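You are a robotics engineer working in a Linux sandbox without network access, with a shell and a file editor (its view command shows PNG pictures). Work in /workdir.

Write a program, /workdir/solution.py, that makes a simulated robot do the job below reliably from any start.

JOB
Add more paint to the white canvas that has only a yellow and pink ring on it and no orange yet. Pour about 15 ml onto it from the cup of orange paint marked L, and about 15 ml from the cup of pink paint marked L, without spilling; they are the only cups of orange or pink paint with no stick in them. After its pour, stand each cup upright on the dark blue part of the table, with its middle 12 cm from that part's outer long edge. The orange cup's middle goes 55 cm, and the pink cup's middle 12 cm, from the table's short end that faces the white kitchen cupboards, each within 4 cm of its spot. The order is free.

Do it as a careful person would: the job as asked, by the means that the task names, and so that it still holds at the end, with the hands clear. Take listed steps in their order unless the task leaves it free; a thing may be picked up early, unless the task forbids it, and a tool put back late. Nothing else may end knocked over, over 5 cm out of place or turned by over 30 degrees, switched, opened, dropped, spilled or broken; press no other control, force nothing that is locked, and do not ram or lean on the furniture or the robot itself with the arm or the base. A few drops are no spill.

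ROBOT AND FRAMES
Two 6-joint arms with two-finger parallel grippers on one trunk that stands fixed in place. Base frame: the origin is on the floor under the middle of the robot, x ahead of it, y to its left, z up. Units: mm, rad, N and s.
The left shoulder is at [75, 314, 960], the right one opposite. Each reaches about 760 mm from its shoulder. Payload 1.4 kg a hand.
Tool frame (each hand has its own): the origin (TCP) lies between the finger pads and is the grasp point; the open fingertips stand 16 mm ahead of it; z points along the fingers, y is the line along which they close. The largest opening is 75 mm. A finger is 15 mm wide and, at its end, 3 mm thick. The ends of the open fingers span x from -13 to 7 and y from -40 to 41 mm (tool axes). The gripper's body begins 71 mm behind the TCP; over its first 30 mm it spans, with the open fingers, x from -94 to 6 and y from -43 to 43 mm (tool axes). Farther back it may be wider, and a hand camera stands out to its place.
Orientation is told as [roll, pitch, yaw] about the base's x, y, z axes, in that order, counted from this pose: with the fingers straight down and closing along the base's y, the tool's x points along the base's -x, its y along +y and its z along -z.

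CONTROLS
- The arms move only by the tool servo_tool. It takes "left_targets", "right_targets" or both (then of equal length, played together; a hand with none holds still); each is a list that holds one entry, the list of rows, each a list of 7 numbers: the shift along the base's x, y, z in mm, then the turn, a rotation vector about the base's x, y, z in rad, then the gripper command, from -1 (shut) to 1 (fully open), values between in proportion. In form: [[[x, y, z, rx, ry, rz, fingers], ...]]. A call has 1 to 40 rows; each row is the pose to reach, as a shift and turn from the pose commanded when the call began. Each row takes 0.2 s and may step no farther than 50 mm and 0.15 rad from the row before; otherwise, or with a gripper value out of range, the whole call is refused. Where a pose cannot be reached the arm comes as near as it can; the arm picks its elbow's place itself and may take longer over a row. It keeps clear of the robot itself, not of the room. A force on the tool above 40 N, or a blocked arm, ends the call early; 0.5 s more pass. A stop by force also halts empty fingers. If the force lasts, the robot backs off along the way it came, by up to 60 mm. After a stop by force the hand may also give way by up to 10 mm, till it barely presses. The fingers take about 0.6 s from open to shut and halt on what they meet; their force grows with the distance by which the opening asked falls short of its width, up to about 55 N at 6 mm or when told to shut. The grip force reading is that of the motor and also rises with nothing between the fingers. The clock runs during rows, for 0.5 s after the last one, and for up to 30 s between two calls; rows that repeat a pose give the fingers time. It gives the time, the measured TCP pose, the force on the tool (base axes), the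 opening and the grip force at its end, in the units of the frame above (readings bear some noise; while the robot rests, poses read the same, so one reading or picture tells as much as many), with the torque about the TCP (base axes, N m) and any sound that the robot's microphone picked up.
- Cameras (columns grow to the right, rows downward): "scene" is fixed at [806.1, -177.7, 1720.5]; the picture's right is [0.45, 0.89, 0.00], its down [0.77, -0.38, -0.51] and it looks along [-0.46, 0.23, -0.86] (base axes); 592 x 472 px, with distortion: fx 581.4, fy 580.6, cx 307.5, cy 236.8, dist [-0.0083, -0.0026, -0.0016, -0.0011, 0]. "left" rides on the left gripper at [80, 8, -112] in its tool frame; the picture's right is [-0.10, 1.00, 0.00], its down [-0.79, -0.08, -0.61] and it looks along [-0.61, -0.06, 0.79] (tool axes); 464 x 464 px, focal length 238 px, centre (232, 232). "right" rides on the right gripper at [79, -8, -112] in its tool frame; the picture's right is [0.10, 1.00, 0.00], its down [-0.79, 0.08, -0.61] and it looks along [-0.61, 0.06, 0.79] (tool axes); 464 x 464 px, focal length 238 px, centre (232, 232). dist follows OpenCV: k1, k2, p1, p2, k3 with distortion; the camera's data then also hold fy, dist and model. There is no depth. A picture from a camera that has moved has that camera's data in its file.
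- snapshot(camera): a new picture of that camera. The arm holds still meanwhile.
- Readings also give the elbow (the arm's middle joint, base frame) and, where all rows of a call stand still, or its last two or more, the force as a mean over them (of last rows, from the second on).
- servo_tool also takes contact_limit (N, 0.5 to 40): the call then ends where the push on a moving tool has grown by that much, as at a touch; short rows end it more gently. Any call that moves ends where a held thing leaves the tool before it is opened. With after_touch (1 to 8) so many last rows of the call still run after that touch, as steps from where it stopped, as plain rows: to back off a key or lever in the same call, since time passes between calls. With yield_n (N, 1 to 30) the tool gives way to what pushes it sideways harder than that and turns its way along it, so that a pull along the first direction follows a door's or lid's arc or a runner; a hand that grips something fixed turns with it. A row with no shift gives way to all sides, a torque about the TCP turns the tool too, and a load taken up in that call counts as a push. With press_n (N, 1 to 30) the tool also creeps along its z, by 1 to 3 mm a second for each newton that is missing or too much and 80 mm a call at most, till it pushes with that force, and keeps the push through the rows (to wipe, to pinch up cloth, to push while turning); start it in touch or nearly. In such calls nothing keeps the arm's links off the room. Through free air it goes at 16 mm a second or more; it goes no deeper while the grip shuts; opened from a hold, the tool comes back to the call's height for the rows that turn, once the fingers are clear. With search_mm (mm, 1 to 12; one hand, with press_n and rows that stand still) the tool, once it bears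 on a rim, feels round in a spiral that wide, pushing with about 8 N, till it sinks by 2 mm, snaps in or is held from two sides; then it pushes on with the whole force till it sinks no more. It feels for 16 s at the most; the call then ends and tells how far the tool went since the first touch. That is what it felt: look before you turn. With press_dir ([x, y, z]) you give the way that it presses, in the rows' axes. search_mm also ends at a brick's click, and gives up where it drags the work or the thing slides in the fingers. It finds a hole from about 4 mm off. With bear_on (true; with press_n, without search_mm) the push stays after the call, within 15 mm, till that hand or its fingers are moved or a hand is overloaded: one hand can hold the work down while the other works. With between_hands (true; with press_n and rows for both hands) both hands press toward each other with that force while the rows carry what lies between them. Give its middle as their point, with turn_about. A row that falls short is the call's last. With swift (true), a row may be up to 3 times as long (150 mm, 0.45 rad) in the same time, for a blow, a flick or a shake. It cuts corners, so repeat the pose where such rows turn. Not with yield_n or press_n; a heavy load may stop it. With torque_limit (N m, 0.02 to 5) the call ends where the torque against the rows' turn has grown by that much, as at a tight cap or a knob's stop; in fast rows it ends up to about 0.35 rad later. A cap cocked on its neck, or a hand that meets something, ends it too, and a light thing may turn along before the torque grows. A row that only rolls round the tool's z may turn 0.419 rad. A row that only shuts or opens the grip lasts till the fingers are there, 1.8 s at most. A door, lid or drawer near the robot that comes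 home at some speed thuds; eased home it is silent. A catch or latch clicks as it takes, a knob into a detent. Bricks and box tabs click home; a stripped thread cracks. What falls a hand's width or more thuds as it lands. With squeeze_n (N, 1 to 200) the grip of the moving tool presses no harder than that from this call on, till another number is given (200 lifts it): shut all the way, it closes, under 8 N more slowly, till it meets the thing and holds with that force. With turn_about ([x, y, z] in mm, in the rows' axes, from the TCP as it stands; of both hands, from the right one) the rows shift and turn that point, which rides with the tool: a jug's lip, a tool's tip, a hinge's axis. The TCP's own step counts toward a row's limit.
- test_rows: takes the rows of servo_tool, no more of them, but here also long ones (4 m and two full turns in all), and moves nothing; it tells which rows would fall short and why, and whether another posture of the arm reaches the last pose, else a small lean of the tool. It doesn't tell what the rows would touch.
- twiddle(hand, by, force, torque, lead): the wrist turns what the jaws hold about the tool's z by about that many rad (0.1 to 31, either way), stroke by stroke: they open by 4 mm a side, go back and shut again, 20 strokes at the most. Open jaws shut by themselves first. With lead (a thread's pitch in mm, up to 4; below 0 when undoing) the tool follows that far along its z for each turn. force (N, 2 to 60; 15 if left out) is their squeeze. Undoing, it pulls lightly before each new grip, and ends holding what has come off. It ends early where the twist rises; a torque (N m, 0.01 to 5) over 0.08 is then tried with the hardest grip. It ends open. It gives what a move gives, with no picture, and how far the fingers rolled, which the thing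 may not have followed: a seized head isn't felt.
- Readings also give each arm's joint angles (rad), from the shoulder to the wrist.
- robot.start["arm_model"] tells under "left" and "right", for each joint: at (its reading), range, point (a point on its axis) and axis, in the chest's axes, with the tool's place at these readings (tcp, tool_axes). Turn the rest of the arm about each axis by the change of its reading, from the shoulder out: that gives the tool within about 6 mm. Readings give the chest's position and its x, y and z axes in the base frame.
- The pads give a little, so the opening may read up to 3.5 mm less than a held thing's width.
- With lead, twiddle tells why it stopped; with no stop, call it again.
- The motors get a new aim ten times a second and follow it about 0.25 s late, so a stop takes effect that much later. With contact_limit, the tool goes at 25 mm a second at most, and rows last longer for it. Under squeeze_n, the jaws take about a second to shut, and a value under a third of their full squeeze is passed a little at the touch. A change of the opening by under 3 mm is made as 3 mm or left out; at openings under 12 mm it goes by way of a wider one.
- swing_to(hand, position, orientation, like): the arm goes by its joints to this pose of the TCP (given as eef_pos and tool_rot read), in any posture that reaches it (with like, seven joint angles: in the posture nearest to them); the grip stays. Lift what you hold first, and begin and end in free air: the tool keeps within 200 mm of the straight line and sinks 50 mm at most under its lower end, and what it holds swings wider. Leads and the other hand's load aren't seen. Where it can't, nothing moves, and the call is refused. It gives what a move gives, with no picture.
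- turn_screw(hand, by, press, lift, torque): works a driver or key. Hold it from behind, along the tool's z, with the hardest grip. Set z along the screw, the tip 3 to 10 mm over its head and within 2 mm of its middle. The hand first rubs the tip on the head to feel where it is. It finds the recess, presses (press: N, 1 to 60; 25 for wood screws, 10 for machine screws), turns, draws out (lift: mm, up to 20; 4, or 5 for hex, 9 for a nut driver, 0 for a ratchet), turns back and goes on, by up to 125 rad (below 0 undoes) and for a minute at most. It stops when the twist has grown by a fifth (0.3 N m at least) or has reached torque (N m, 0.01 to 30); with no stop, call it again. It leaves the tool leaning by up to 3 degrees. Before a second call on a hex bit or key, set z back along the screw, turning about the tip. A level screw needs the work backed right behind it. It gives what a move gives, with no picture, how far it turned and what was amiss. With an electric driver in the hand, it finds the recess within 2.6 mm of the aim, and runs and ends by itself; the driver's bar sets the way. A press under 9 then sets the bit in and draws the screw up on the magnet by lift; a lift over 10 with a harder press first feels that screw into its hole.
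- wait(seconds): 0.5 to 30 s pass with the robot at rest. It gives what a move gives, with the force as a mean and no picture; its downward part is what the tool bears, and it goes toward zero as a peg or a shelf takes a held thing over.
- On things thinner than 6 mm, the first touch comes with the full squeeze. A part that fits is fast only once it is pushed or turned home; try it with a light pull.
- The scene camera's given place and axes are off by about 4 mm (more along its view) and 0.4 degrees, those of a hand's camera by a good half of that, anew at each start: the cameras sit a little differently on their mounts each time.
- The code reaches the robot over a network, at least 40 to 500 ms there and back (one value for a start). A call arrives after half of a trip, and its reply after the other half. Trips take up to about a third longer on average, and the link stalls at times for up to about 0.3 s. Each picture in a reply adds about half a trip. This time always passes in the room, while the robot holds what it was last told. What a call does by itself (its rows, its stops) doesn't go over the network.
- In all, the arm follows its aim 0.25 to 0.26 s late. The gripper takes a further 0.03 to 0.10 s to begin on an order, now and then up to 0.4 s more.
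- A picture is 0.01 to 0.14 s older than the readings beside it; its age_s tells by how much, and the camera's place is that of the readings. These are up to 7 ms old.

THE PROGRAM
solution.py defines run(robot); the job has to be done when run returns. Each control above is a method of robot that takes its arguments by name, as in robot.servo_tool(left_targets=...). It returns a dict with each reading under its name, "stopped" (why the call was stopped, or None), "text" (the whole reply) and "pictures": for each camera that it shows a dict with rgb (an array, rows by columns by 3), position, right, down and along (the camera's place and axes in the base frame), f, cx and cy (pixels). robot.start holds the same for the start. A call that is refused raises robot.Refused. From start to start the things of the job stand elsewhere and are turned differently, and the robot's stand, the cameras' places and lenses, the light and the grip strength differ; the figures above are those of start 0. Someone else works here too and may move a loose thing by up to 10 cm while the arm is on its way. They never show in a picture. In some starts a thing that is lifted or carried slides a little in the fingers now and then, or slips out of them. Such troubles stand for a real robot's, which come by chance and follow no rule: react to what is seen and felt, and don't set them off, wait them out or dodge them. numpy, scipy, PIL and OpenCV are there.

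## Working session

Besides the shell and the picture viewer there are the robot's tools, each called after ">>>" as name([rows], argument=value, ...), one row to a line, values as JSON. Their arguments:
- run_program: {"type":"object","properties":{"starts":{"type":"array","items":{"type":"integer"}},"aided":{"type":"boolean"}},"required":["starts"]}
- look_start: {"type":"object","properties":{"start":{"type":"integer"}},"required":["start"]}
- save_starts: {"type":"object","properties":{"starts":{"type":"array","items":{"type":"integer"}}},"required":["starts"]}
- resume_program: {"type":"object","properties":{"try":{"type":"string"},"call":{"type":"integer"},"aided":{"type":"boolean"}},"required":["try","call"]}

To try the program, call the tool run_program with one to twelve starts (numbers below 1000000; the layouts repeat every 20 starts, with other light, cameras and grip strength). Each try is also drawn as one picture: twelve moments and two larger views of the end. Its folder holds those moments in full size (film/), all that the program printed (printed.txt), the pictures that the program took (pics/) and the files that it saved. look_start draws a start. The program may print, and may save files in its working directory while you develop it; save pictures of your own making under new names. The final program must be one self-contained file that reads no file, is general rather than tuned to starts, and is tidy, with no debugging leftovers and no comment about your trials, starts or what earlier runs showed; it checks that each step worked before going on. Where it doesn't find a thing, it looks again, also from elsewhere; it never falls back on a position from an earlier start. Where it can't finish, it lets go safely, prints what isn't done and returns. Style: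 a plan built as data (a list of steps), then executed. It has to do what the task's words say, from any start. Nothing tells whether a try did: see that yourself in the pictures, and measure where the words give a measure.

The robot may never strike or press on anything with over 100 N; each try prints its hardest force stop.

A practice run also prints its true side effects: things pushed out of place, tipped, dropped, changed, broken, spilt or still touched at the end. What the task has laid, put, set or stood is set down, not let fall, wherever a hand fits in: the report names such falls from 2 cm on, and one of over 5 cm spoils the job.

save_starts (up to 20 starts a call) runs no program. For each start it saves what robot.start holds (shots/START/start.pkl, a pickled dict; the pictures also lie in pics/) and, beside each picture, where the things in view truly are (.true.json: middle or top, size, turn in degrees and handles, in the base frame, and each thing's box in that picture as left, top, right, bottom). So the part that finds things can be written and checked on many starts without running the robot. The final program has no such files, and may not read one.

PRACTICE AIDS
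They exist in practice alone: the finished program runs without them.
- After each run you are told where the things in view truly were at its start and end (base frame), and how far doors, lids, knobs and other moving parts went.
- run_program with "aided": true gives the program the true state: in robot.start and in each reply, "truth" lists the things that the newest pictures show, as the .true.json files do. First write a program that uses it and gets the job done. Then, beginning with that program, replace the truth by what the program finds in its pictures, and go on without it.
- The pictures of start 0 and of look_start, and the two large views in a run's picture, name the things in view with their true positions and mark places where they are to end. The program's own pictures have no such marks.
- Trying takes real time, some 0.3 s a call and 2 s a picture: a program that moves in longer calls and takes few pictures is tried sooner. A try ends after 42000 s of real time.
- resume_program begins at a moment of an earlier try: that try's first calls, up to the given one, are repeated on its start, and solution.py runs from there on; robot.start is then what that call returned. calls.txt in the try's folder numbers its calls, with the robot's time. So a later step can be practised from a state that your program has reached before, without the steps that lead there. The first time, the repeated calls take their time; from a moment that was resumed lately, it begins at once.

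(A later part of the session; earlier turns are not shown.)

View /workdir/w/o.png

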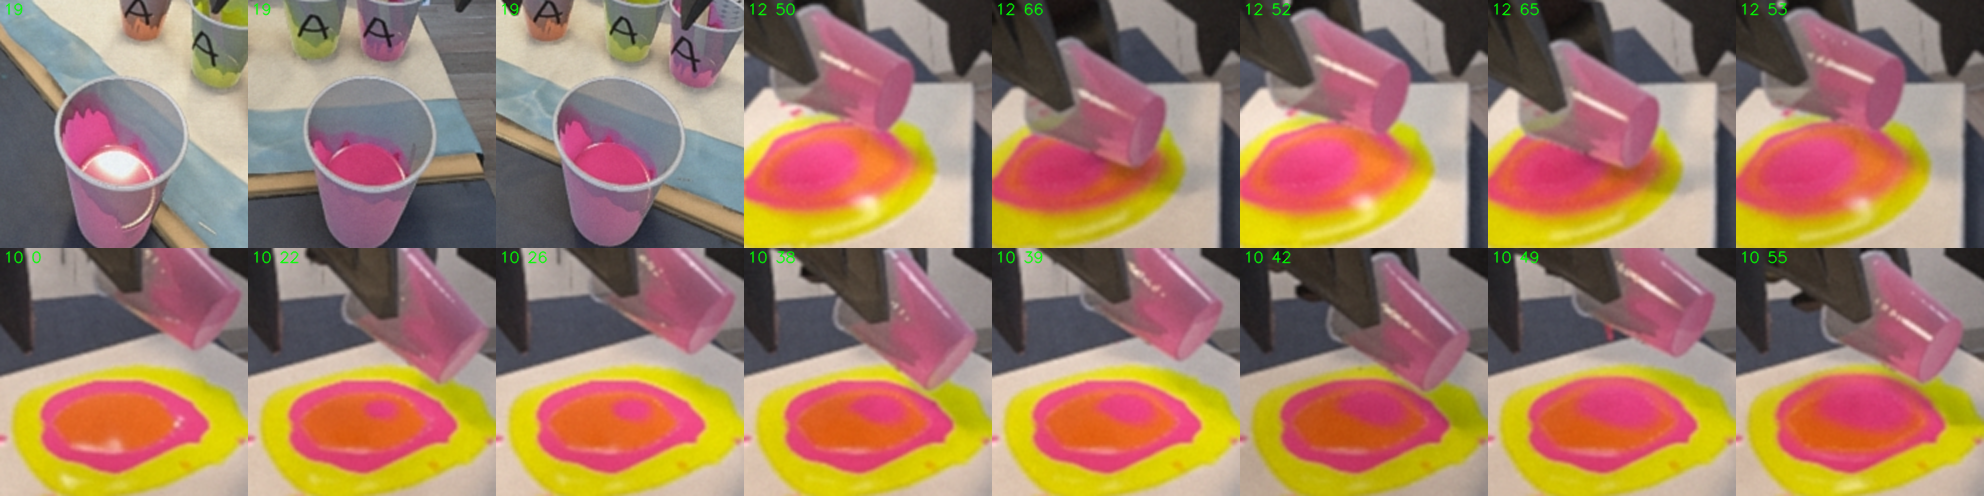

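```bash
cd /workdir; ls; ls src w; wc -l src/*.py; cat src/a_head.py src/b_find.py
```

```text
pics
runs
shots
solution.py
src
start0
w
src:
a_head.py
b_find.py
c_paint.py
d_hand.py
e_job.py

w:
D.pkl
G.pkl
a.png
b.png
build.sh
c.png
cups.png
d.png
devlib.py
ds.py
e1.py
e2.py
e3.py
e4.py
flag.py
kin.py
lab1.py
lab2.py
lab3.py
lab4.py
lab5.py
lab6.py
lab7.py
lab_common.py
ld.py
m0.png
m12.png
m18.png
m6.png
mont.py
o.png
src_old
t1.py
t10.py
t11.py
t12.py
t13.py
t14.py
t15.py
t16.py
t17.py
t18.py
t19.py
t2.py
t20.py
t21.py
t22.py
t23.py
t24.py
t25.py
t26.py
t27.py
t28.py
t29.py
t3.py
t30.py
t31.py
t32.py
t33.py
t34.py
t35.py
t36.py
t37.py
t38.py
t39.py
t4.py
t40.py
t41.py
t42.py
t43.py
t44.py
t45.py
t46.py
t47.py
t48.py
t49.py
t5.py
t50.py
t6.py
t7.py
t8.py
t9.py
vis.py
  153 src/a_head.py
  310 src/b_find.py
   51 src/c_paint.py
  159 src/d_hand.py
  376 src/e_job.py
 1049 total
"""Pour about 15 ml of pink and of orange paint onto the ring canvas, then stand each cup on its spot.

Units are mm, rad (unless a name says degrees), ml and s; places are in the robot's base frame.
"""
import copy
from dataclasses import dataclass, field
from typing import Callable

import cv2
import numpy as np
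from scipy.ndimage import map_coordinates, maximum_filter
from scipy.optimize import least_squares
from scipy.spatial.transform import Rotation

TABLE_Z = 800.0
CANVAS_HALF = np.array([127.0, 101.5])
CANVAS_Z = TABLE_Z + 17.5
CUP_HEIGHT = 69.0          # from the foot to the middle of the rolled rim
RIM_R = 31.75              # middle line of the rolled rim
MOUTH_R, FOOT_R = 30.7, 21.3
UP = np.array([0.0, 0.0, 1.0])
HUES = {"pink": (-55, -8), "orange": (8, 31), "yellow": (48, 85)}      # degrees from red

SPOTS = {"orange": (120.0, 550.0), "pink": (120.0, 120.0)}     # from the long edge, from the short end
DOSE = 15.0
POOL_DEPTHS = (3.2, 3.9)   # the first paint spreads on bare canvas, the second sinks into the first
GAUGED = (9.0, 6.0)        # so much of each is gauged by the pool's width, the rest by the tilt
FLOW = 1.3                 # ml that leave a running cup for each further degree of tilt
POUR_HEIGHT = 55.0         # of the lip over the canvas
SQUEEZE = 8.0              # N; the cups are thin


class Failed(Exception):
    """A step that could not be done."""


# ---------------------------------------------------------------- geometry

def unit(v):
    v = np.asarray(v, float)
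    return v / np.linalg.norm(v)


def turn(rotvec):
    return Rotation.from_rotvec(rotvec).as_matrix()


def rotvec_of(matrix):
    return Rotation.from_matrix(matrix).as_rotvec()


def heading(angle):
    return np.array([np.cos(angle), np.sin(angle), 0.0])


def angle_between(a, b):
    return np.arccos(np.clip(unit(a) @ unit(b), -1.0, 1.0))


def across(axis):
    """Two unit vectors square to the axis and to each other."""
    a = unit(np.cross([0, 1, 0] if abs(axis[1]) < 0.9 else [1, 0, 0], axis))
    return a, np.cross(axis, a)


def circle(centre, axis, radius, count=72):
    a, b = across(axis)
    t = np.arange(count)[:, None] * 2 * np.pi / count
    return np.asarray(centre)[..., None, :] + radius * (np.cos(t) * a + np.sin(t) * b)


def curve_normals(pixels):
    """Unit normals of a closed curve of pixels."""
    t = np.roll(pixels, -1, -2) - np.roll(pixels, 1, -2)
    t /= np.linalg.norm(t, axis=-1, keepdims=True) + 1e-9
    return np.stack([t[..., 1], -t[..., 0]], -1)


def plane_grid(xs, ys, z):
    x, y = np.meshgrid(xs, ys, indexing="ij")
    return np.stack([x, y, np.full(x.shape, float(z))], -1)


def level_distance(a, b):
    return np.linalg.norm((a - b)[:2])


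# ---------------------------------------------------------------- pictures

class View:
    """A picture together with the camera that took it."""

    def __init__(self, picture):
        self.rgb = np.asarray(picture["rgb"], np.float32)
        self.white = self.rgb.min(2)
        self.position = np.array(picture["position"], float)
        u, _, vt = np.linalg.svd(np.array([picture[k] for k in ("right", "down", "along")], float))
        self.axes = u @ vt
        self.focal = np.array([picture["f"], picture.get("fy", picture["f"])], float)
        self.centre = np.array([picture["cx"], picture["cy"]], float) - 0.5
        self.dist = np.array(picture.get("dist", np.zeros(5)), float)

    def moved(self, spin, shift):
        """The same picture, with the camera thought of as turned and shifted."""
        view = copy.copy(self)
        view.axes, view.position = self.axes @ turn(spin).T, self.position + shift
        return view

    def without(self, outline):
        """The same picture, blank inside a convex outline of points."""
        blank = np.zeros(self.white.shape, np.uint8)
        cv2.fillConvexPoly(blank, self.project(outline).round().astype(np.int32), 1)
        view = copy.copy(self)
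        view.rgb = np.where(cv2.dilate(blank, np.ones((9, 9), np.uint8))[..., None], np.float32("nan"), self.rgb)
        return view

    def project(self, points):
        q = (np.asarray(points, float) - self.position) @ self.axes.T
        depth = np.maximum(q[..., 2], 1e-3)
        x, y = q[..., 0] / depth, q[..., 1] / depth
        k1, k2, p1, p2, k3 = self.dist
        r2 = np.minimum(x * x + y * y, 2.5)
        gain = 1 + r2 * (k1 + r2 * (k2 + r2 * k3))
        xt, yt = np.clip(x, -2, 2), np.clip(y, -2, 2)
        u = x * gain + 2 * p1 * xt * yt + p2 * (r2 + 2 * xt * xt)
        v = y * gain + p1 * (r2 + 2 * yt * yt) + 2 * p2 * xt * yt
        return np.stack([u, v], -1) * self.focal + self.centre

    def scale(self, points):
        """Pixels to the millimetre at these points."""
        return self.focal[0] / np.maximum((np.asarray(points) - self.position) @ self.axes[2], 1.0)

    def colours(self, pixels):
        """Colours at the pixels; NaN outside the picture."""
        return np.stack([sample(self.rgb[..., k], pixels) for k in range(3)], -1)


def sample(channel, pixels):
    return map_coordinates(channel, [pixels[..., 1], pixels[..., 0]], order=1, cval=np.nan)


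def hue_and_saturation(rgb):
    """Hue in degrees from red, and saturation, which counts as none in the dark and outside the picture."""
    flat = np.nan_to_num(rgb).reshape(-1, 1, 3).astype(np.float32) / 255
    hue, saturation, value = np.moveaxis(cv2.cvtColor(flat, cv2.COLOR_RGB2HSV).reshape(rgb.shape), -1, 0)
    return (hue + 180) % 360 - 180, saturation * (value > 0.2)


def paint_mask(rgb, colour, least_saturation):
    hue, saturation = hue_and_saturation(rgb)
    return (hue > HUES[colour][0]) & (hue < HUES[colour][1]) & (saturation > least_saturation)


# ---------------------------------------------------------------- finding the table

@dataclass
class Table:
    corner: np.ndarray     # where the dark part's outer long edge meets the short end
    yaw: float

    def place(self, from_edge, from_end):
        return self.corner + from_edge * heading(self.yaw) + from_end * heading(self.yaw + np.pi / 2)

    def distances(self, point):
        """How far a point lies from the long edge and from the short end."""
        offset = point - self.corner
        return np.array([offset @ heading(self.yaw), offset @ heading(self.yaw + np.pi / 2)])


def find_table(views):
    """The corner of the dark blue part, from the steps in colour along its two edges, or None."""
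    step, reach = 2.0, 6
    xs, ys = np.arange(100, 720, step), np.arange(-560, 520, step)
    best = (0.0, None)
    for yaw in np.radians(np.arange(-12, 12.1, 0.5)):
        points = plane_grid(xs, ys, TABLE_Z) @ turn(yaw * UP).T
        edge, end = 0.0, 0.0
        for view in views:
            uv = view.project(points).astype(np.float32)
            rgb = cv2.remap(view.rgb, uv[..., 0], uv[..., 1], cv2.INTER_LINEAR, borderValue=(np.nan,) * 3)
            rgb = cv2.blur(rgb, (3, 3)) + 4
            look = np.stack([np.log(rgb[..., 2] / rgb[..., 0]) / 0.08, np.log(rgb.mean(-1)) / 0.3], -1)
            blue = (look[..., 0] > 1.5) & (rgb.mean(-1) < 150)
            if blue.sum() < 2000:
                continue
            top = np.nan_to_num(np.exp(-0.25 * ((look - np.median(look[blue], 0)) ** 2).sum(-1)))
            steps = []
            for axis in (0, 1):
                jump = np.linalg.norm(np.roll(look, -2, axis) - np.roll(look, 2, axis), axis=-1)
                steps.append(np.nan_to_num(np.tanh(jump / 2)) * np.roll(top, -reach, axis)
                             * (1 - 0.7 * np.roll(top, reach, axis)))
            edge, end = np.maximum(edge, steps[0]), np.maximum(end, steps[1])
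        if np.isscalar(edge):
            continue
        # Mean support of 600 mm of long edge and of 260 mm of short end, starting at each corner.
        edge = cv2.blur(edge, (300, 1), anchor=(0, 0), borderType=cv2.BORDER_CONSTANT)
        end = cv2.blur(end, (1, 130), anchor=(0, 0), borderType=cv2.BORDER_CONSTANT)
        score = cv2.blur(np.sqrt(np.abs(edge * end)), (3, 3))[:180, :260]
        i, j = np.unravel_index(score.argmax(), score.shape)
        if score[i, j] > best[0]:
            best = (score[i, j], Table(points[i, j], yaw))
    return best[1] if best[0] > 0.4 else None


# ---------------------------------------------------------------- finding the canvas

@dataclass
class Canvas:
    centre: np.ndarray     # middle of its top face
    yaw: float             # of its long side

    def points(self, local):
        """Base-frame places of points given along and across the top face."""
        local = np.asarray(local, float)
        return (self.centre + local[..., :1] * heading(self.yaw)
                + local[..., 1:] * heading(self.yaw + np.pi / 2))

    def local(self, point):
        offset = point - self.centre
        return np.array([offset @ heading(self.yaw), offset @ heading(self.yaw + np.pi / 2)])

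    def gap(self, point):
        """Level distance from a point to the canvas."""
        return np.linalg.norm(np.maximum(np.abs(self.local(point)) - CANVAS_HALF, 0))


def canvas_outline(canvas, eye, count=24):
    """Points on the canvas's outline as seen from the eye, and their outward directions."""
    t = np.linspace(-0.88, 0.88, count)[:, None]
    points, outward = [], []
    for side in np.array([[1, 0], [0, 1], [-1, 0], [0, -1]]):
        line = canvas.points((side + t * side[::-1]) * CANVAS_HALF)
        normal = canvas.points(side) - canvas.centre
        if (eye - line[0]) @ normal > 0:
            line = line - (CANVAS_Z - TABLE_Z - 1) * UP
        points.append(line)
        outward.append(np.tile(normal, (count, 1)))
    return np.concatenate(points), np.concatenate(outward)


def outline_contrast(view, canvas, shifts, band):
    """For each shift of the canvas, how much brighter it is just inside its outline than outside."""
    points, outward = canvas_outline(canvas, view.position, 12)
    points = points + shifts[:, None]
    inner = sample(view.rgb[..., 0], view.project(points - band * outward))
    outer = sample(view.rgb[..., 0], view.project(points + band * outward))
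    return np.nan_to_num(np.clip((inner - outer) / (inner + outer + 10), -0.2, 0.3)).mean(-1) / 0.3


def fit_canvas(view, canvas, span, degrees):
    """The best place for the canvas within so many mm and degrees, and how well its outline shows there."""
    for span, pitch, turns, band in ((span, 6, np.arange(-degrees, degrees + 1, 4), 9), (6, 1.5, np.arange(-4, 5), 4)):
        offsets = np.arange(-span, span + 0.1, pitch)
        shifts = plane_grid(offsets, offsets, 0).reshape(-1, 3)
        yaws = canvas.yaw + np.radians(turns)
        scores = np.array([outline_contrast(view, Canvas(canvas.centre, yaw), shifts, band) for yaw in yaws])
        i, j = np.unravel_index(scores.argmax(), scores.shape)
        canvas = Canvas(canvas.centre + shifts[j], yaws[i])
    return canvas, scores.max()


def find_canvas(view, near=None):
    """The white canvas around a ring of yellow and pink paint: the one near a place, else the one with no orange."""
    if near is None:
        grid = plane_grid(np.arange(120, 760, 3.0), np.arange(-450, 550, 3.0), CANVAS_Z)
    else:
        grid = plane_grid(near[0] + np.arange(-210, 211, 3.0), near[1] + np.arange(-210, 211, 3.0), CANVAS_Z)
    rgb = view.colours(view.project(grid))
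    radius = np.hypot(*np.mgrid[-30:31, -30:31]) * 3.0

    def share(colour, saturation, zone):
        return cv2.filter2D(paint_mask(rgb, colour, saturation).astype(np.float32), -1, zone / zone.sum())

    ring = share("yellow", 0.22, (radius > 50) & (radius < 70))
    ring *= np.minimum(share("pink", 0.15, radius < 52) + 0.1, 0.4) / 0.4
    if near is None:
        ring *= share("orange", 0.55, radius < 70) < 0.1
    if ring.max() < 0.12:
        return None
    canvas, score = fit_canvas(view, Canvas(grid[np.unravel_index(ring.argmax(), ring.shape)], 0.0), 36, 90)
    return canvas if score > 0.45 else None


def aligned(view, canvas):
    """The view with its camera's pose put right by the canvas's outline, or None if that isn't found."""
    points, outward = canvas_outline(canvas, view.position, 30)
    x = np.zeros(6)
    for reach in (14.0, 8.0, 5.0, 3.0):
        trial = view.moved(x[:3], x[3:])
        pixels = trial.project(points)
        along = trial.project(points + np.cross(UP, outward)) - pixels
        normals = along[:, ::-1] * [1, -1] / np.linalg.norm(along, axis=1, keepdims=True)
        normals *= np.sign(((trial.project(points + outward) - pixels) * normals).sum(1))[:, None]
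        offsets = np.arange(-reach - 1.5, reach + 1.6, 0.25)
        profile = np.nan_to_num(sample(view.rgb[..., 0], pixels[:, None] + offsets[:, None] * normals[:, None]), nan=-1)
        inner, outer = profile[:, :-12], profile[:, 12:]
        drop = (inner - outer) * (outer >= 0) * (inner > 1.35 * outer + 2)
        seen = drop.max(1) > 15
        found = pixels + offsets[6 + drop.argmax(1), None] * normals

        def misfit(x):
            return np.r_[((view.moved(x[:3], x[3:]).project(points) - found) * normals).sum(1)[seen],
                         x[:3] / 0.05, x[3:] / 10]

        fit = least_squares(misfit, x, loss="cauchy", f_scale=reach / 3, x_scale=[0.01] * 3 + [3] * 3)
        x = fit.x
    seen[seen] = np.abs(fit.fun[:-6]) < 1.5
    sides = np.sort(seen.reshape(4, -1).sum(1))
    return view.moved(x[:3], x[3:]) if sides.sum() >= 40 and sides[1] >= 5 else None


# ---------------------------------------------------------------- finding cups

@dataclass
class Rim:
    centre: np.ndarray
    axis: np.ndarray
    support: float = 0.0   # share of the ring that the picture bears out


def ridge(view, pixels, normals, width):
    """How much whiter the pixels are than their neighbours on both sides."""
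    middle = sample(view.white, pixels)
    a, b = sample(view.white, pixels + width * normals), sample(view.white, pixels - width * normals)
    return np.nan_to_num((middle - 0.7 * np.maximum(a, b) - 0.3 * np.minimum(a, b)) / (middle + 25))


def rim_scores(view, centres, axis):
    pixels = view.project(circle(centres, axis, RIM_R, 32))
    width = np.maximum(2.0, 2.4 * view.scale(centres))[:, None, None]
    return np.clip(ridge(view, pixels, curve_normals(pixels), width), 0, 0.12).mean(-1) / 0.12


def fit_rim(view, rim, lean=0.1):
    """Fits the rim's ring to the picture; lean is how far its axis may be expected to differ."""
    centre, axis, count = rim.centre, rim.axis, 120
    t = np.arange(count)[:, None] * 2 * np.pi / count
    for reach in (4.0, 3.0, 2.5):
        pixels = view.project(circle(centre, axis, RIM_R, count))
        normals = curve_normals(pixels)
        width = max(2.0, 2.4 * view.scale(centre))
        offsets = np.arange(-reach, reach + 0.01, 0.25)
        profile = ridge(view, pixels[:, None] + offsets[:, None] * normals[:, None], normals[:, None], width)
        peak, at = profile.max(1), profile.argmax(1)
        weight = np.clip(profile - 0.5 * peak[:, None], 0, None) * (np.abs(offsets - offsets[at, None]) < width)
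        found = pixels + (weight @ offsets / (weight.sum(1) + 1e-9))[:, None] * normals
        seen = (peak > 0.04) & (at > 0) & (at < len(offsets) - 1)
        if seen.sum() < 20:
            return Rim(centre, axis)
        a, b = across(axis)

        def misfit(x):
            tilt = turn(x[3] * a + x[4] * b)
            ring = centre + x[:3] + RIM_R * (np.cos(t) * a + np.sin(t) * b) @ tilt.T
            return np.r_[((view.project(ring) - found) * normals).sum(1)[seen],
                         (tilt @ axis - rim.axis) * 0.3 / lean]

        fit = least_squares(misfit, np.zeros(5), loss="soft_l1", f_scale=0.3, x_scale=[1, 1, 1, 0.02, 0.02])
        centre, axis = centre + fit.x[:3], turn(fit.x[3] * a + fit.x[4] * b) @ axis
    return Rim(centre, axis, (np.abs(fit.fun[:-3]) < 0.7).sum() / count)


def paint_in(view, rim):
    """The colour of the most vivid tenth of a cup's lower half, or None; glare and the cup's wall pale the rest."""
    points = np.concatenate([circle(rim.centre - depth * rim.axis, rim.axis, radius, 24)
                             for depth in range(30, 68, 4) for radius in (7, 14, 20)])
    hue, saturation = hue_and_saturation(view.colours(view.project(points)))
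    saturation = saturation * ((hue > -60) & (hue < 90))
    vivid = saturation >= np.quantile(saturation, 0.9)
    if np.median(saturation[vivid]) < 0.28:
        return None
    return min(HUES, key=lambda colour: abs(np.median(hue[vivid]) - np.mean(HUES[colour])))


def find_cups(view, colour, xs, ys, heights=(0.0,)):
    """Rims of the upright cups with paint of this colour over a grid of places, the clearest first."""
    found = []
    for height in heights:
        grid = plane_grid(xs, ys, TABLE_Z + CUP_HEIGHT + height)
        hue, saturation = hue_and_saturation(view.colours(view.project(grid - 50 * UP)))
        likely = maximum_filter((hue > -60) & (hue < 40) & (saturation > 0.3), 25)
        score = np.zeros(likely.shape)
        if likely.any():
            score[likely] = rim_scores(view, grid[likely], UP)
        peaks = (score > 0.4) & (score == maximum_filter(score, 15))
        found += zip(score[peaks], grid[peaks])
    rims = []
    for _, centre in sorted(found, key=lambda entry: -entry[0])[:60]:
        known = any(angle_between(centre - view.position, rim.centre - view.position)
                    < 20 / np.linalg.norm(centre - view.position) for rim in rims)
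        if known or paint_in(view, Rim(centre, UP)) != colour:
            continue
        rim = fit_rim(view, Rim(centre, UP), 0.05)
        if (rim.support > 0.62 and angle_between(rim.axis, UP) < 0.25 and abs(rim.centre[2] - centre[2]) < 50
                and paint_in(view, rim) == colour):
            rims.append(rim)
    return rims


def on_table(view, rim):
    """Where the line of sight to a rim passes the height of a standing cup's rim."""
    sight = rim.centre - view.position
    return view.position + sight * (TABLE_Z + CUP_HEIGHT - view.position[2]) / sight[2]



def stick_signs(view, rim):
    """For each way in which a stick can lean in this cup, how clearly a line of pale wood runs there."""
    outward = circle(np.zeros(3), rim.axis, 1.0, 120)
    tops, foot = rim.centre + (MOUTH_R - 1.5) * outward, rim.centre - (CUP_HEIGHT - 3) * rim.axis
    cast = np.nanmedian(view.colours(view.project(circle(rim.centre, rim.axis, RIM_R))), 0)
    signs = []
    for out, aside in ((-17, 0), (-12, -12), (-12, 12), (-6, 0), (0, -12), (0, 12), (4, 0)):
        lengths = tops - (foot + out * outward + aside * np.cross(rim.axis, outward))
        sticks = tops[:, None] + np.linspace(-0.15, 0.33, 20)[:, None] * lengths[:, None]
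        flanks = np.cross(lengths, tops - view.position)[:, None]
        flanks *= 8.5 / np.linalg.norm(flanks, axis=-1, keepdims=True)
        rgb = view.colours(view.project([sticks, sticks - flanks, sticks + flanks]))
        red, green, blue = np.moveaxis(np.log((rgb + 10) / (cast + 10)), -1, 0)
        middle, left, right = np.stack([2 * (red - blue), 2 * green - red - blue, (red + green + blue) / 4], -1)
        line = np.sqrt(np.maximum(((middle - left) * (middle - right)).sum(-1), 0))
        woody = (red - blue > 0.085) & (red - green < 0.35) & (red > green) & (green > blue) & (rgb[..., 0] < 250)
        signs.append(np.quantile(np.nan_to_num(line) * woody[0], 0.4, axis=1))
    return maximum_filter(np.array(signs), (1, 5), mode="wrap")


def has_stick(sightings):
    """Whether most of these views of a cup, each with its rim, show the same stick."""
    return np.median([stick_signs(view, rim) for view, rim in sightings], 0).max() > 0.2


def cup_outline(view, rim, count=90):
    """Points spread evenly round the cup's outline as the camera sees it."""
    ends = np.concatenate([circle(rim.centre + rim.axis, rim.axis, RIM_R),
                           circle(rim.centre - CUP_HEIGHT * rim.axis, rim.axis, FOOT_R)])
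    hull = cv2.convexHull(view.project(ends).astype(np.float32), returnPoints=False)[:, 0]
    corners = ends[np.r_[hull, hull[0]]]
    way = np.r_[0, np.cumsum(np.linalg.norm(np.diff(view.project(corners), axis=0), axis=1))]
    return np.stack([np.interp(np.arange(count) * way[-1] / count, way, corners[:, k]) for k in range(3)], -1)


def fit_outline(view, rim, width=1.0):
    """Fits the outline of a cup that is seen from its side; a grip leaves it only this share of its width."""
    points = cup_outline(view, rim)
    normals = curve_normals(view.project(points))
    middle = rim.centre - CUP_HEIGHT / 3 * rim.axis
    side = unit(np.cross(rim.axis, middle - view.position))
    frame = np.array([side, rim.axis, np.cross(side, rim.axis)])
    local = (points - middle) @ frame.T
    best = np.array([0.0, 0.0, 0.0, 0.0, width])       # shift across, along and in depth; lean; width
    for band, spans, counts in ((2.5, (20, 18, 12, 0.08, 0), (21, 19, 5, 3, 1)),
                                (1.5, (2, 2, 6, 0.04, 0.04), (5, 5, 5, 5, 3)),
                                (1.0, (1, 1, 3, 0.02, 0.02), (5, 5, 5, 3, 3))):
        ranges = [np.linspace(-span, span, count) for span, count in zip(spans, counts)]
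        trials = best + np.stack(np.meshgrid(*ranges), -1).reshape(-1, 5)
        shapes = local * (trials[:, None, 4:] * [1, 0, 0] + [0, 1, 1])
        pixels = view.project(middle + (shapes @ turn(-trials[:, 3:4] * UP) + trials[:, None, :3]) @ frame)
        inner, outer = view.colours(pixels - band * normals), view.colours(pixels + band * normals)
        edge = np.nan_to_num(np.abs(inner - outer).sum(-1) / ((inner + outer).sum(-1) + 60))
        scores = np.tanh(edge / 0.1).mean(1)
        best = trials[scores.argmax()]
    axis = turn(best[3] * frame[2]) @ rim.axis
    return Rim(middle + best[:3] @ frame + CUP_HEIGHT / 3 * axis, axis, scores.max())
```

```bash
cd /workdir; cat src/c_paint.py src/d_hand.py
```

```text
# ---------------------------------------------------------------- measuring paint

def paint_chart(view, middle, half):
    """For a square of the canvas's plane: masks of where each colour of paint lies, and of where it is bare."""
    steps = np.arange(-half, half + 1, 2.0)
    rgb = view.colours(view.project(plane_grid(middle[0] + steps, middle[1] + steps, CANVAS_Z + 3)))
    bare = (rgb.min(-1) > 0.7 * rgb.max(-1)) & (rgb[..., 0] > 100)
    return np.array([paint_mask(rgb, colour, 0.4) for colour in HUES] + [bare], np.float32)


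def match_chart(view, chart, near, reach=130):
    """Where this view shows the middle of the charted paint, or None."""
    seen = paint_chart(view, near, chart.shape[1] - 1 + reach)
    paint = chart[:-1].sum(0)
    kernels = [2 * mask - chart.sum(0) for mask in chart[:-1]] + [-0.5 * paint]
    score = sum(cv2.matchTemplate(layer, kernel, cv2.TM_CCORR) for layer, kernel in zip(seen, kernels))
    i, j = np.unravel_index(score.argmax(), score.shape)
    return near + [2.0 * i - reach, 2.0 * j - reach, 0] if score.max() > 0.15 * paint.sum() else None


class Gauge:
    """Watches a pool of fresh paint grow at the canvas's middle, from a camera that holds still."""
    PITCH = 0.5

    def __init__(self, view, canvas, colour):
        self.colour = colour
        away = unit((canvas.centre - view.position) * [1, 1, 0])
        # The pool's far part may lie behind the cup or in glare, so its width is taken from the near part.
        grid = plane_grid(np.arange(-50, 14, self.PITCH), np.arange(-60, 60, self.PITCH), 3.0)
        self.pixels = view.project(canvas.centre + grid @ np.array([away, np.cross(UP, away), UP]))
        margin = canvas.points(plane_grid(np.linspace(-1, 1, 21), (-0.9, 0.9), 0)[..., :2] * (CANVAS_HALF - 8))
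        white = np.nanmedian(view.colours(view.project(margin)).reshape(-1, 3), 0)
        self.cast = white / white.mean()
        self.old = cv2.dilate(self.painted(view), np.ones((9, 5), np.uint8))

    def painted(self, view):
        red, green, blue = np.moveaxis(np.nan_to_num(view.colours(self.pixels)) / self.cast, -1, 0)
        vivid = (green < 0.68 * red) & (red > 50)
        return (vivid & ((blue < green) == (self.colour == "orange"))).astype(np.uint8)

    def width(self, view):
        """The width of the patch that has newly taken on the colour."""
        fresh = cv2.morphologyEx(self.painted(view) & ~self.old, cv2.MORPH_OPEN, np.ones((13, 13), np.uint8))
        count, labels, stats, _ = cv2.connectedComponentsWithStats(fresh)
        if count < 2:
            return 0.0
        rows = (labels == 1 + stats[1:, cv2.CC_STAT_AREA].argmax()).sum(1)
        width = np.sort(rows)[-8:].mean() * self.PITCH
        return width if width > 14 else 0.0


# ---------------------------------------------------------------- moving a hand

TOOL_DOWN = np.diag([-1.0, 1.0, -1.0])


@dataclass
class Pose:
    position: np.ndarray
    rotation: np.ndarray

    def shifted(self, shift):
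        return Pose(self.position + shift, self.rotation)

    def yaw(self):
        """The heading of the fingers."""
        return np.arctan2(self.rotation[1, 1], self.rotation[0, 1]) - np.pi / 2

    def drawn_back(self, distance):
        return self.shifted(-distance * heading(self.yaw()))


def reaching(yaw, lean_degrees):
    """The tool's axes with the fingers leaning from straight down toward this heading."""
    return turn(yaw * UP) @ turn([0, -np.radians(lean_degrees), 0]) @ TOOL_DOWN


class Hand:
    def __init__(self, robot, side):
        self.robot, self.side = robot, side
        self.outward = 1.0 if side == "left" else -1.0
        self.pivot = np.array(robot.start["arm_model"][side]["point"][0]) * [1, 1, 0]
        self.fingers = 1.0
        self.note(robot.start)
        eye = np.array(robot.start["pictures"][side]["position"])
        self.eye = self.pose.rotation.T @ (eye - self.pose.position)

    def note(self, reply):
        rotation = Rotation.from_euler("xyz", reply[self.side + "_tool_rot"]).as_matrix() @ TOOL_DOWN
        self.pose = Pose(np.array(reply[self.side + "_eef_pos"], float), rotation)
        self.width = reply[self.side + "_width"]

    def bearing(self, point):
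        return np.arctan2(point[1] - self.pivot[1], point[0] - self.pivot[0])

    def radius(self, point):
        return level_distance(point, self.pivot)

    def look(self):
        return View(self.robot.snapshot(camera=self.side)["pictures"][self.side])

    def wait(self, seconds):
        self.note(self.robot.wait(seconds=seconds))

    def targets(self, poses):
        """One row for each pose, counted from where the tool is."""
        rows = [[*(pose.position - self.pose.position), *rotvec_of(pose.rotation @ self.pose.rotation.T),
                 self.fingers] for pose in poses]
        return {self.side + "_targets": [np.array(rows).tolist()]}

    def reaches(self, *poses):
        return f"{self.side} hand would fall short" not in self.robot.test_rows(**self.targets(poses))

    def approaches(self, point):
        """Headings along which the fingers may come to a point: straight out, then more and more from outside."""
        return self.bearing(point) - self.outward * np.array([0.0, 0.5, 0.9, 1.2])

    def has_room(self, grasp):
        """Whether the hand gets down to a grasp and back from it, with some room to spare."""
        low, back = grasp.shifted(-12 * UP), grasp.drawn_back(70)
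        return self.reaches(grasp.shifted(60 * UP), low, back.shifted(-12 * UP), back.shifted(80 * UP))

    def play(self, poses, **options):
        """Runs through the poses; says whether a touch that was asked for ended it."""
        reply = self.robot.servo_tool(**self.targets(poses), **options)
        self.note(reply)
        if reply["stopped"] and "contact_limit" not in options:
            raise Failed(f"the {self.side} arm was stopped ({reply['stopped']})")
        return bool(reply["stopped"])

    def arc(self, start, end, speed, turn_rate):
        """A pose for each row of the way between two poses, going round the shoulder."""
        ends = [(self.radius(p), self.bearing(p), p[2]) for p in (start.position, end.position)]
        spin = rotvec_of(end.rotation @ start.rotation.T)
        seconds = max(np.linalg.norm(end.position - start.position) / speed, np.linalg.norm(spin) / turn_rate, 0.01)
        count = int(np.ceil(seconds / 0.2))
        return [Pose(self.pivot + radius * heading(bearing) + z * UP, turn(spin * k / count) @ start.rotation)
                for k, (radius, bearing, z) in enumerate(np.linspace(*ends, count + 1))][1:]

    def move(self, *waypoints, speed=150.0, turn_rate=0.5, within=25.0):
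        """Goes through the waypoints and makes up for what friction leaves short of the last."""
        goal = waypoints[-1]
        for _ in range(3):
            poses = [pose for start, end in zip([self.pose, *waypoints], waypoints)
                     for pose in self.arc(start, end, speed, turn_rate)]
            for first in range(0, len(poses), 39):
                part = poses[first:first + 39]
                self.play(part + part[-1:])
            miss = np.linalg.norm(self.pose.position - goal.position)
            if miss < within:
                return
            waypoints = [goal]
        if miss > 25:
            raise Failed(f"the {self.side} arm stays {miss:.0f} mm short of its aim")

    def grip(self, fingers, **options):
        self.fingers = fingers
        self.play([self.pose] * 4, **options)

    def with_eye_at(self, place, yaw, lean_degrees):
        rotation = reaching(yaw, lean_degrees)
        return Pose(place - rotation @ self.eye, rotation)

    def rise(self, height=TABLE_Z + 170):
        """The pose straight above the present one, clear of the cups."""
        return self.pose.shifted(max(height - self.pose.position[2], 0.0) * UP)

    def rest(self):
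        """Draws the arm up and aside, out of the scene camera's way."""
        yaw = self.outward * 1.1
        pose = Pose(self.pivot + 270 * heading(yaw) + (TABLE_Z + 270) * UP, reaching(yaw, 25))
        if np.linalg.norm(pose.position - self.pose.position) > 30:
            self.move(self.rise(), pose)

    def let_go(self):
        """Opens the fingers and draws them back from what stands between them."""
        self.grip(1.0)
        back = self.pose.drawn_back(40).shifted(5 * UP)
        if self.reaches(back):
            self.move(back, speed=50)


@dataclass
class Spout:
    """The poses of a hand that tip its cup about the lip, with the lip over an aim."""
    hand: Hand
    hold: Rim              # the cup's rim in the tool's frame
    aim: np.ndarray
    swing: float           # of the cup's mouth, outward from the arm's bearing
    SKEW = np.radians(30)  # of the lip, round the rim from the point straight ahead of the fingers

    def bearing(self, degrees):
        swing = np.interp(degrees, (0, 50), (self.SKEW, self.swing))
        return self.hand.bearing(self.aim) + self.hand.outward * swing

    def pose(self, degrees, roll_degrees=0.0):
        axis, tilt, way = self.hold.axis, np.radians(degrees), heading(self.bearing(degrees))
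        skew = self.hand.outward * self.SKEW + np.radians(roll_degrees)
        lip = turn(skew * axis) @ unit(np.cross(axis, np.cross([0, 0, 1], axis)))
        new_axis, new_lip = np.sin(tilt) * way + np.cos(tilt) * UP, np.cos(tilt) * way - np.sin(tilt) * UP
        rotation = (np.array([new_lip, np.cross(new_axis, new_lip), new_axis]).T
                    @ np.array([lip, np.cross(axis, lip), axis]))
        over_foot = max(CUP_HEIGHT * np.cos(tilt) - (MOUTH_R - FOOT_R) * np.sin(tilt), 0.0)
        place = self.aim + 4 * heading(self.bearing(90)) + (POUR_HEIGHT + over_foot) * UP
        return Pose(place - rotation @ (self.hold.centre + MOUTH_R * lip), rotation)

    def poses(self, *tilts):
        return [self.pose(degrees) for degrees in tilts]
```

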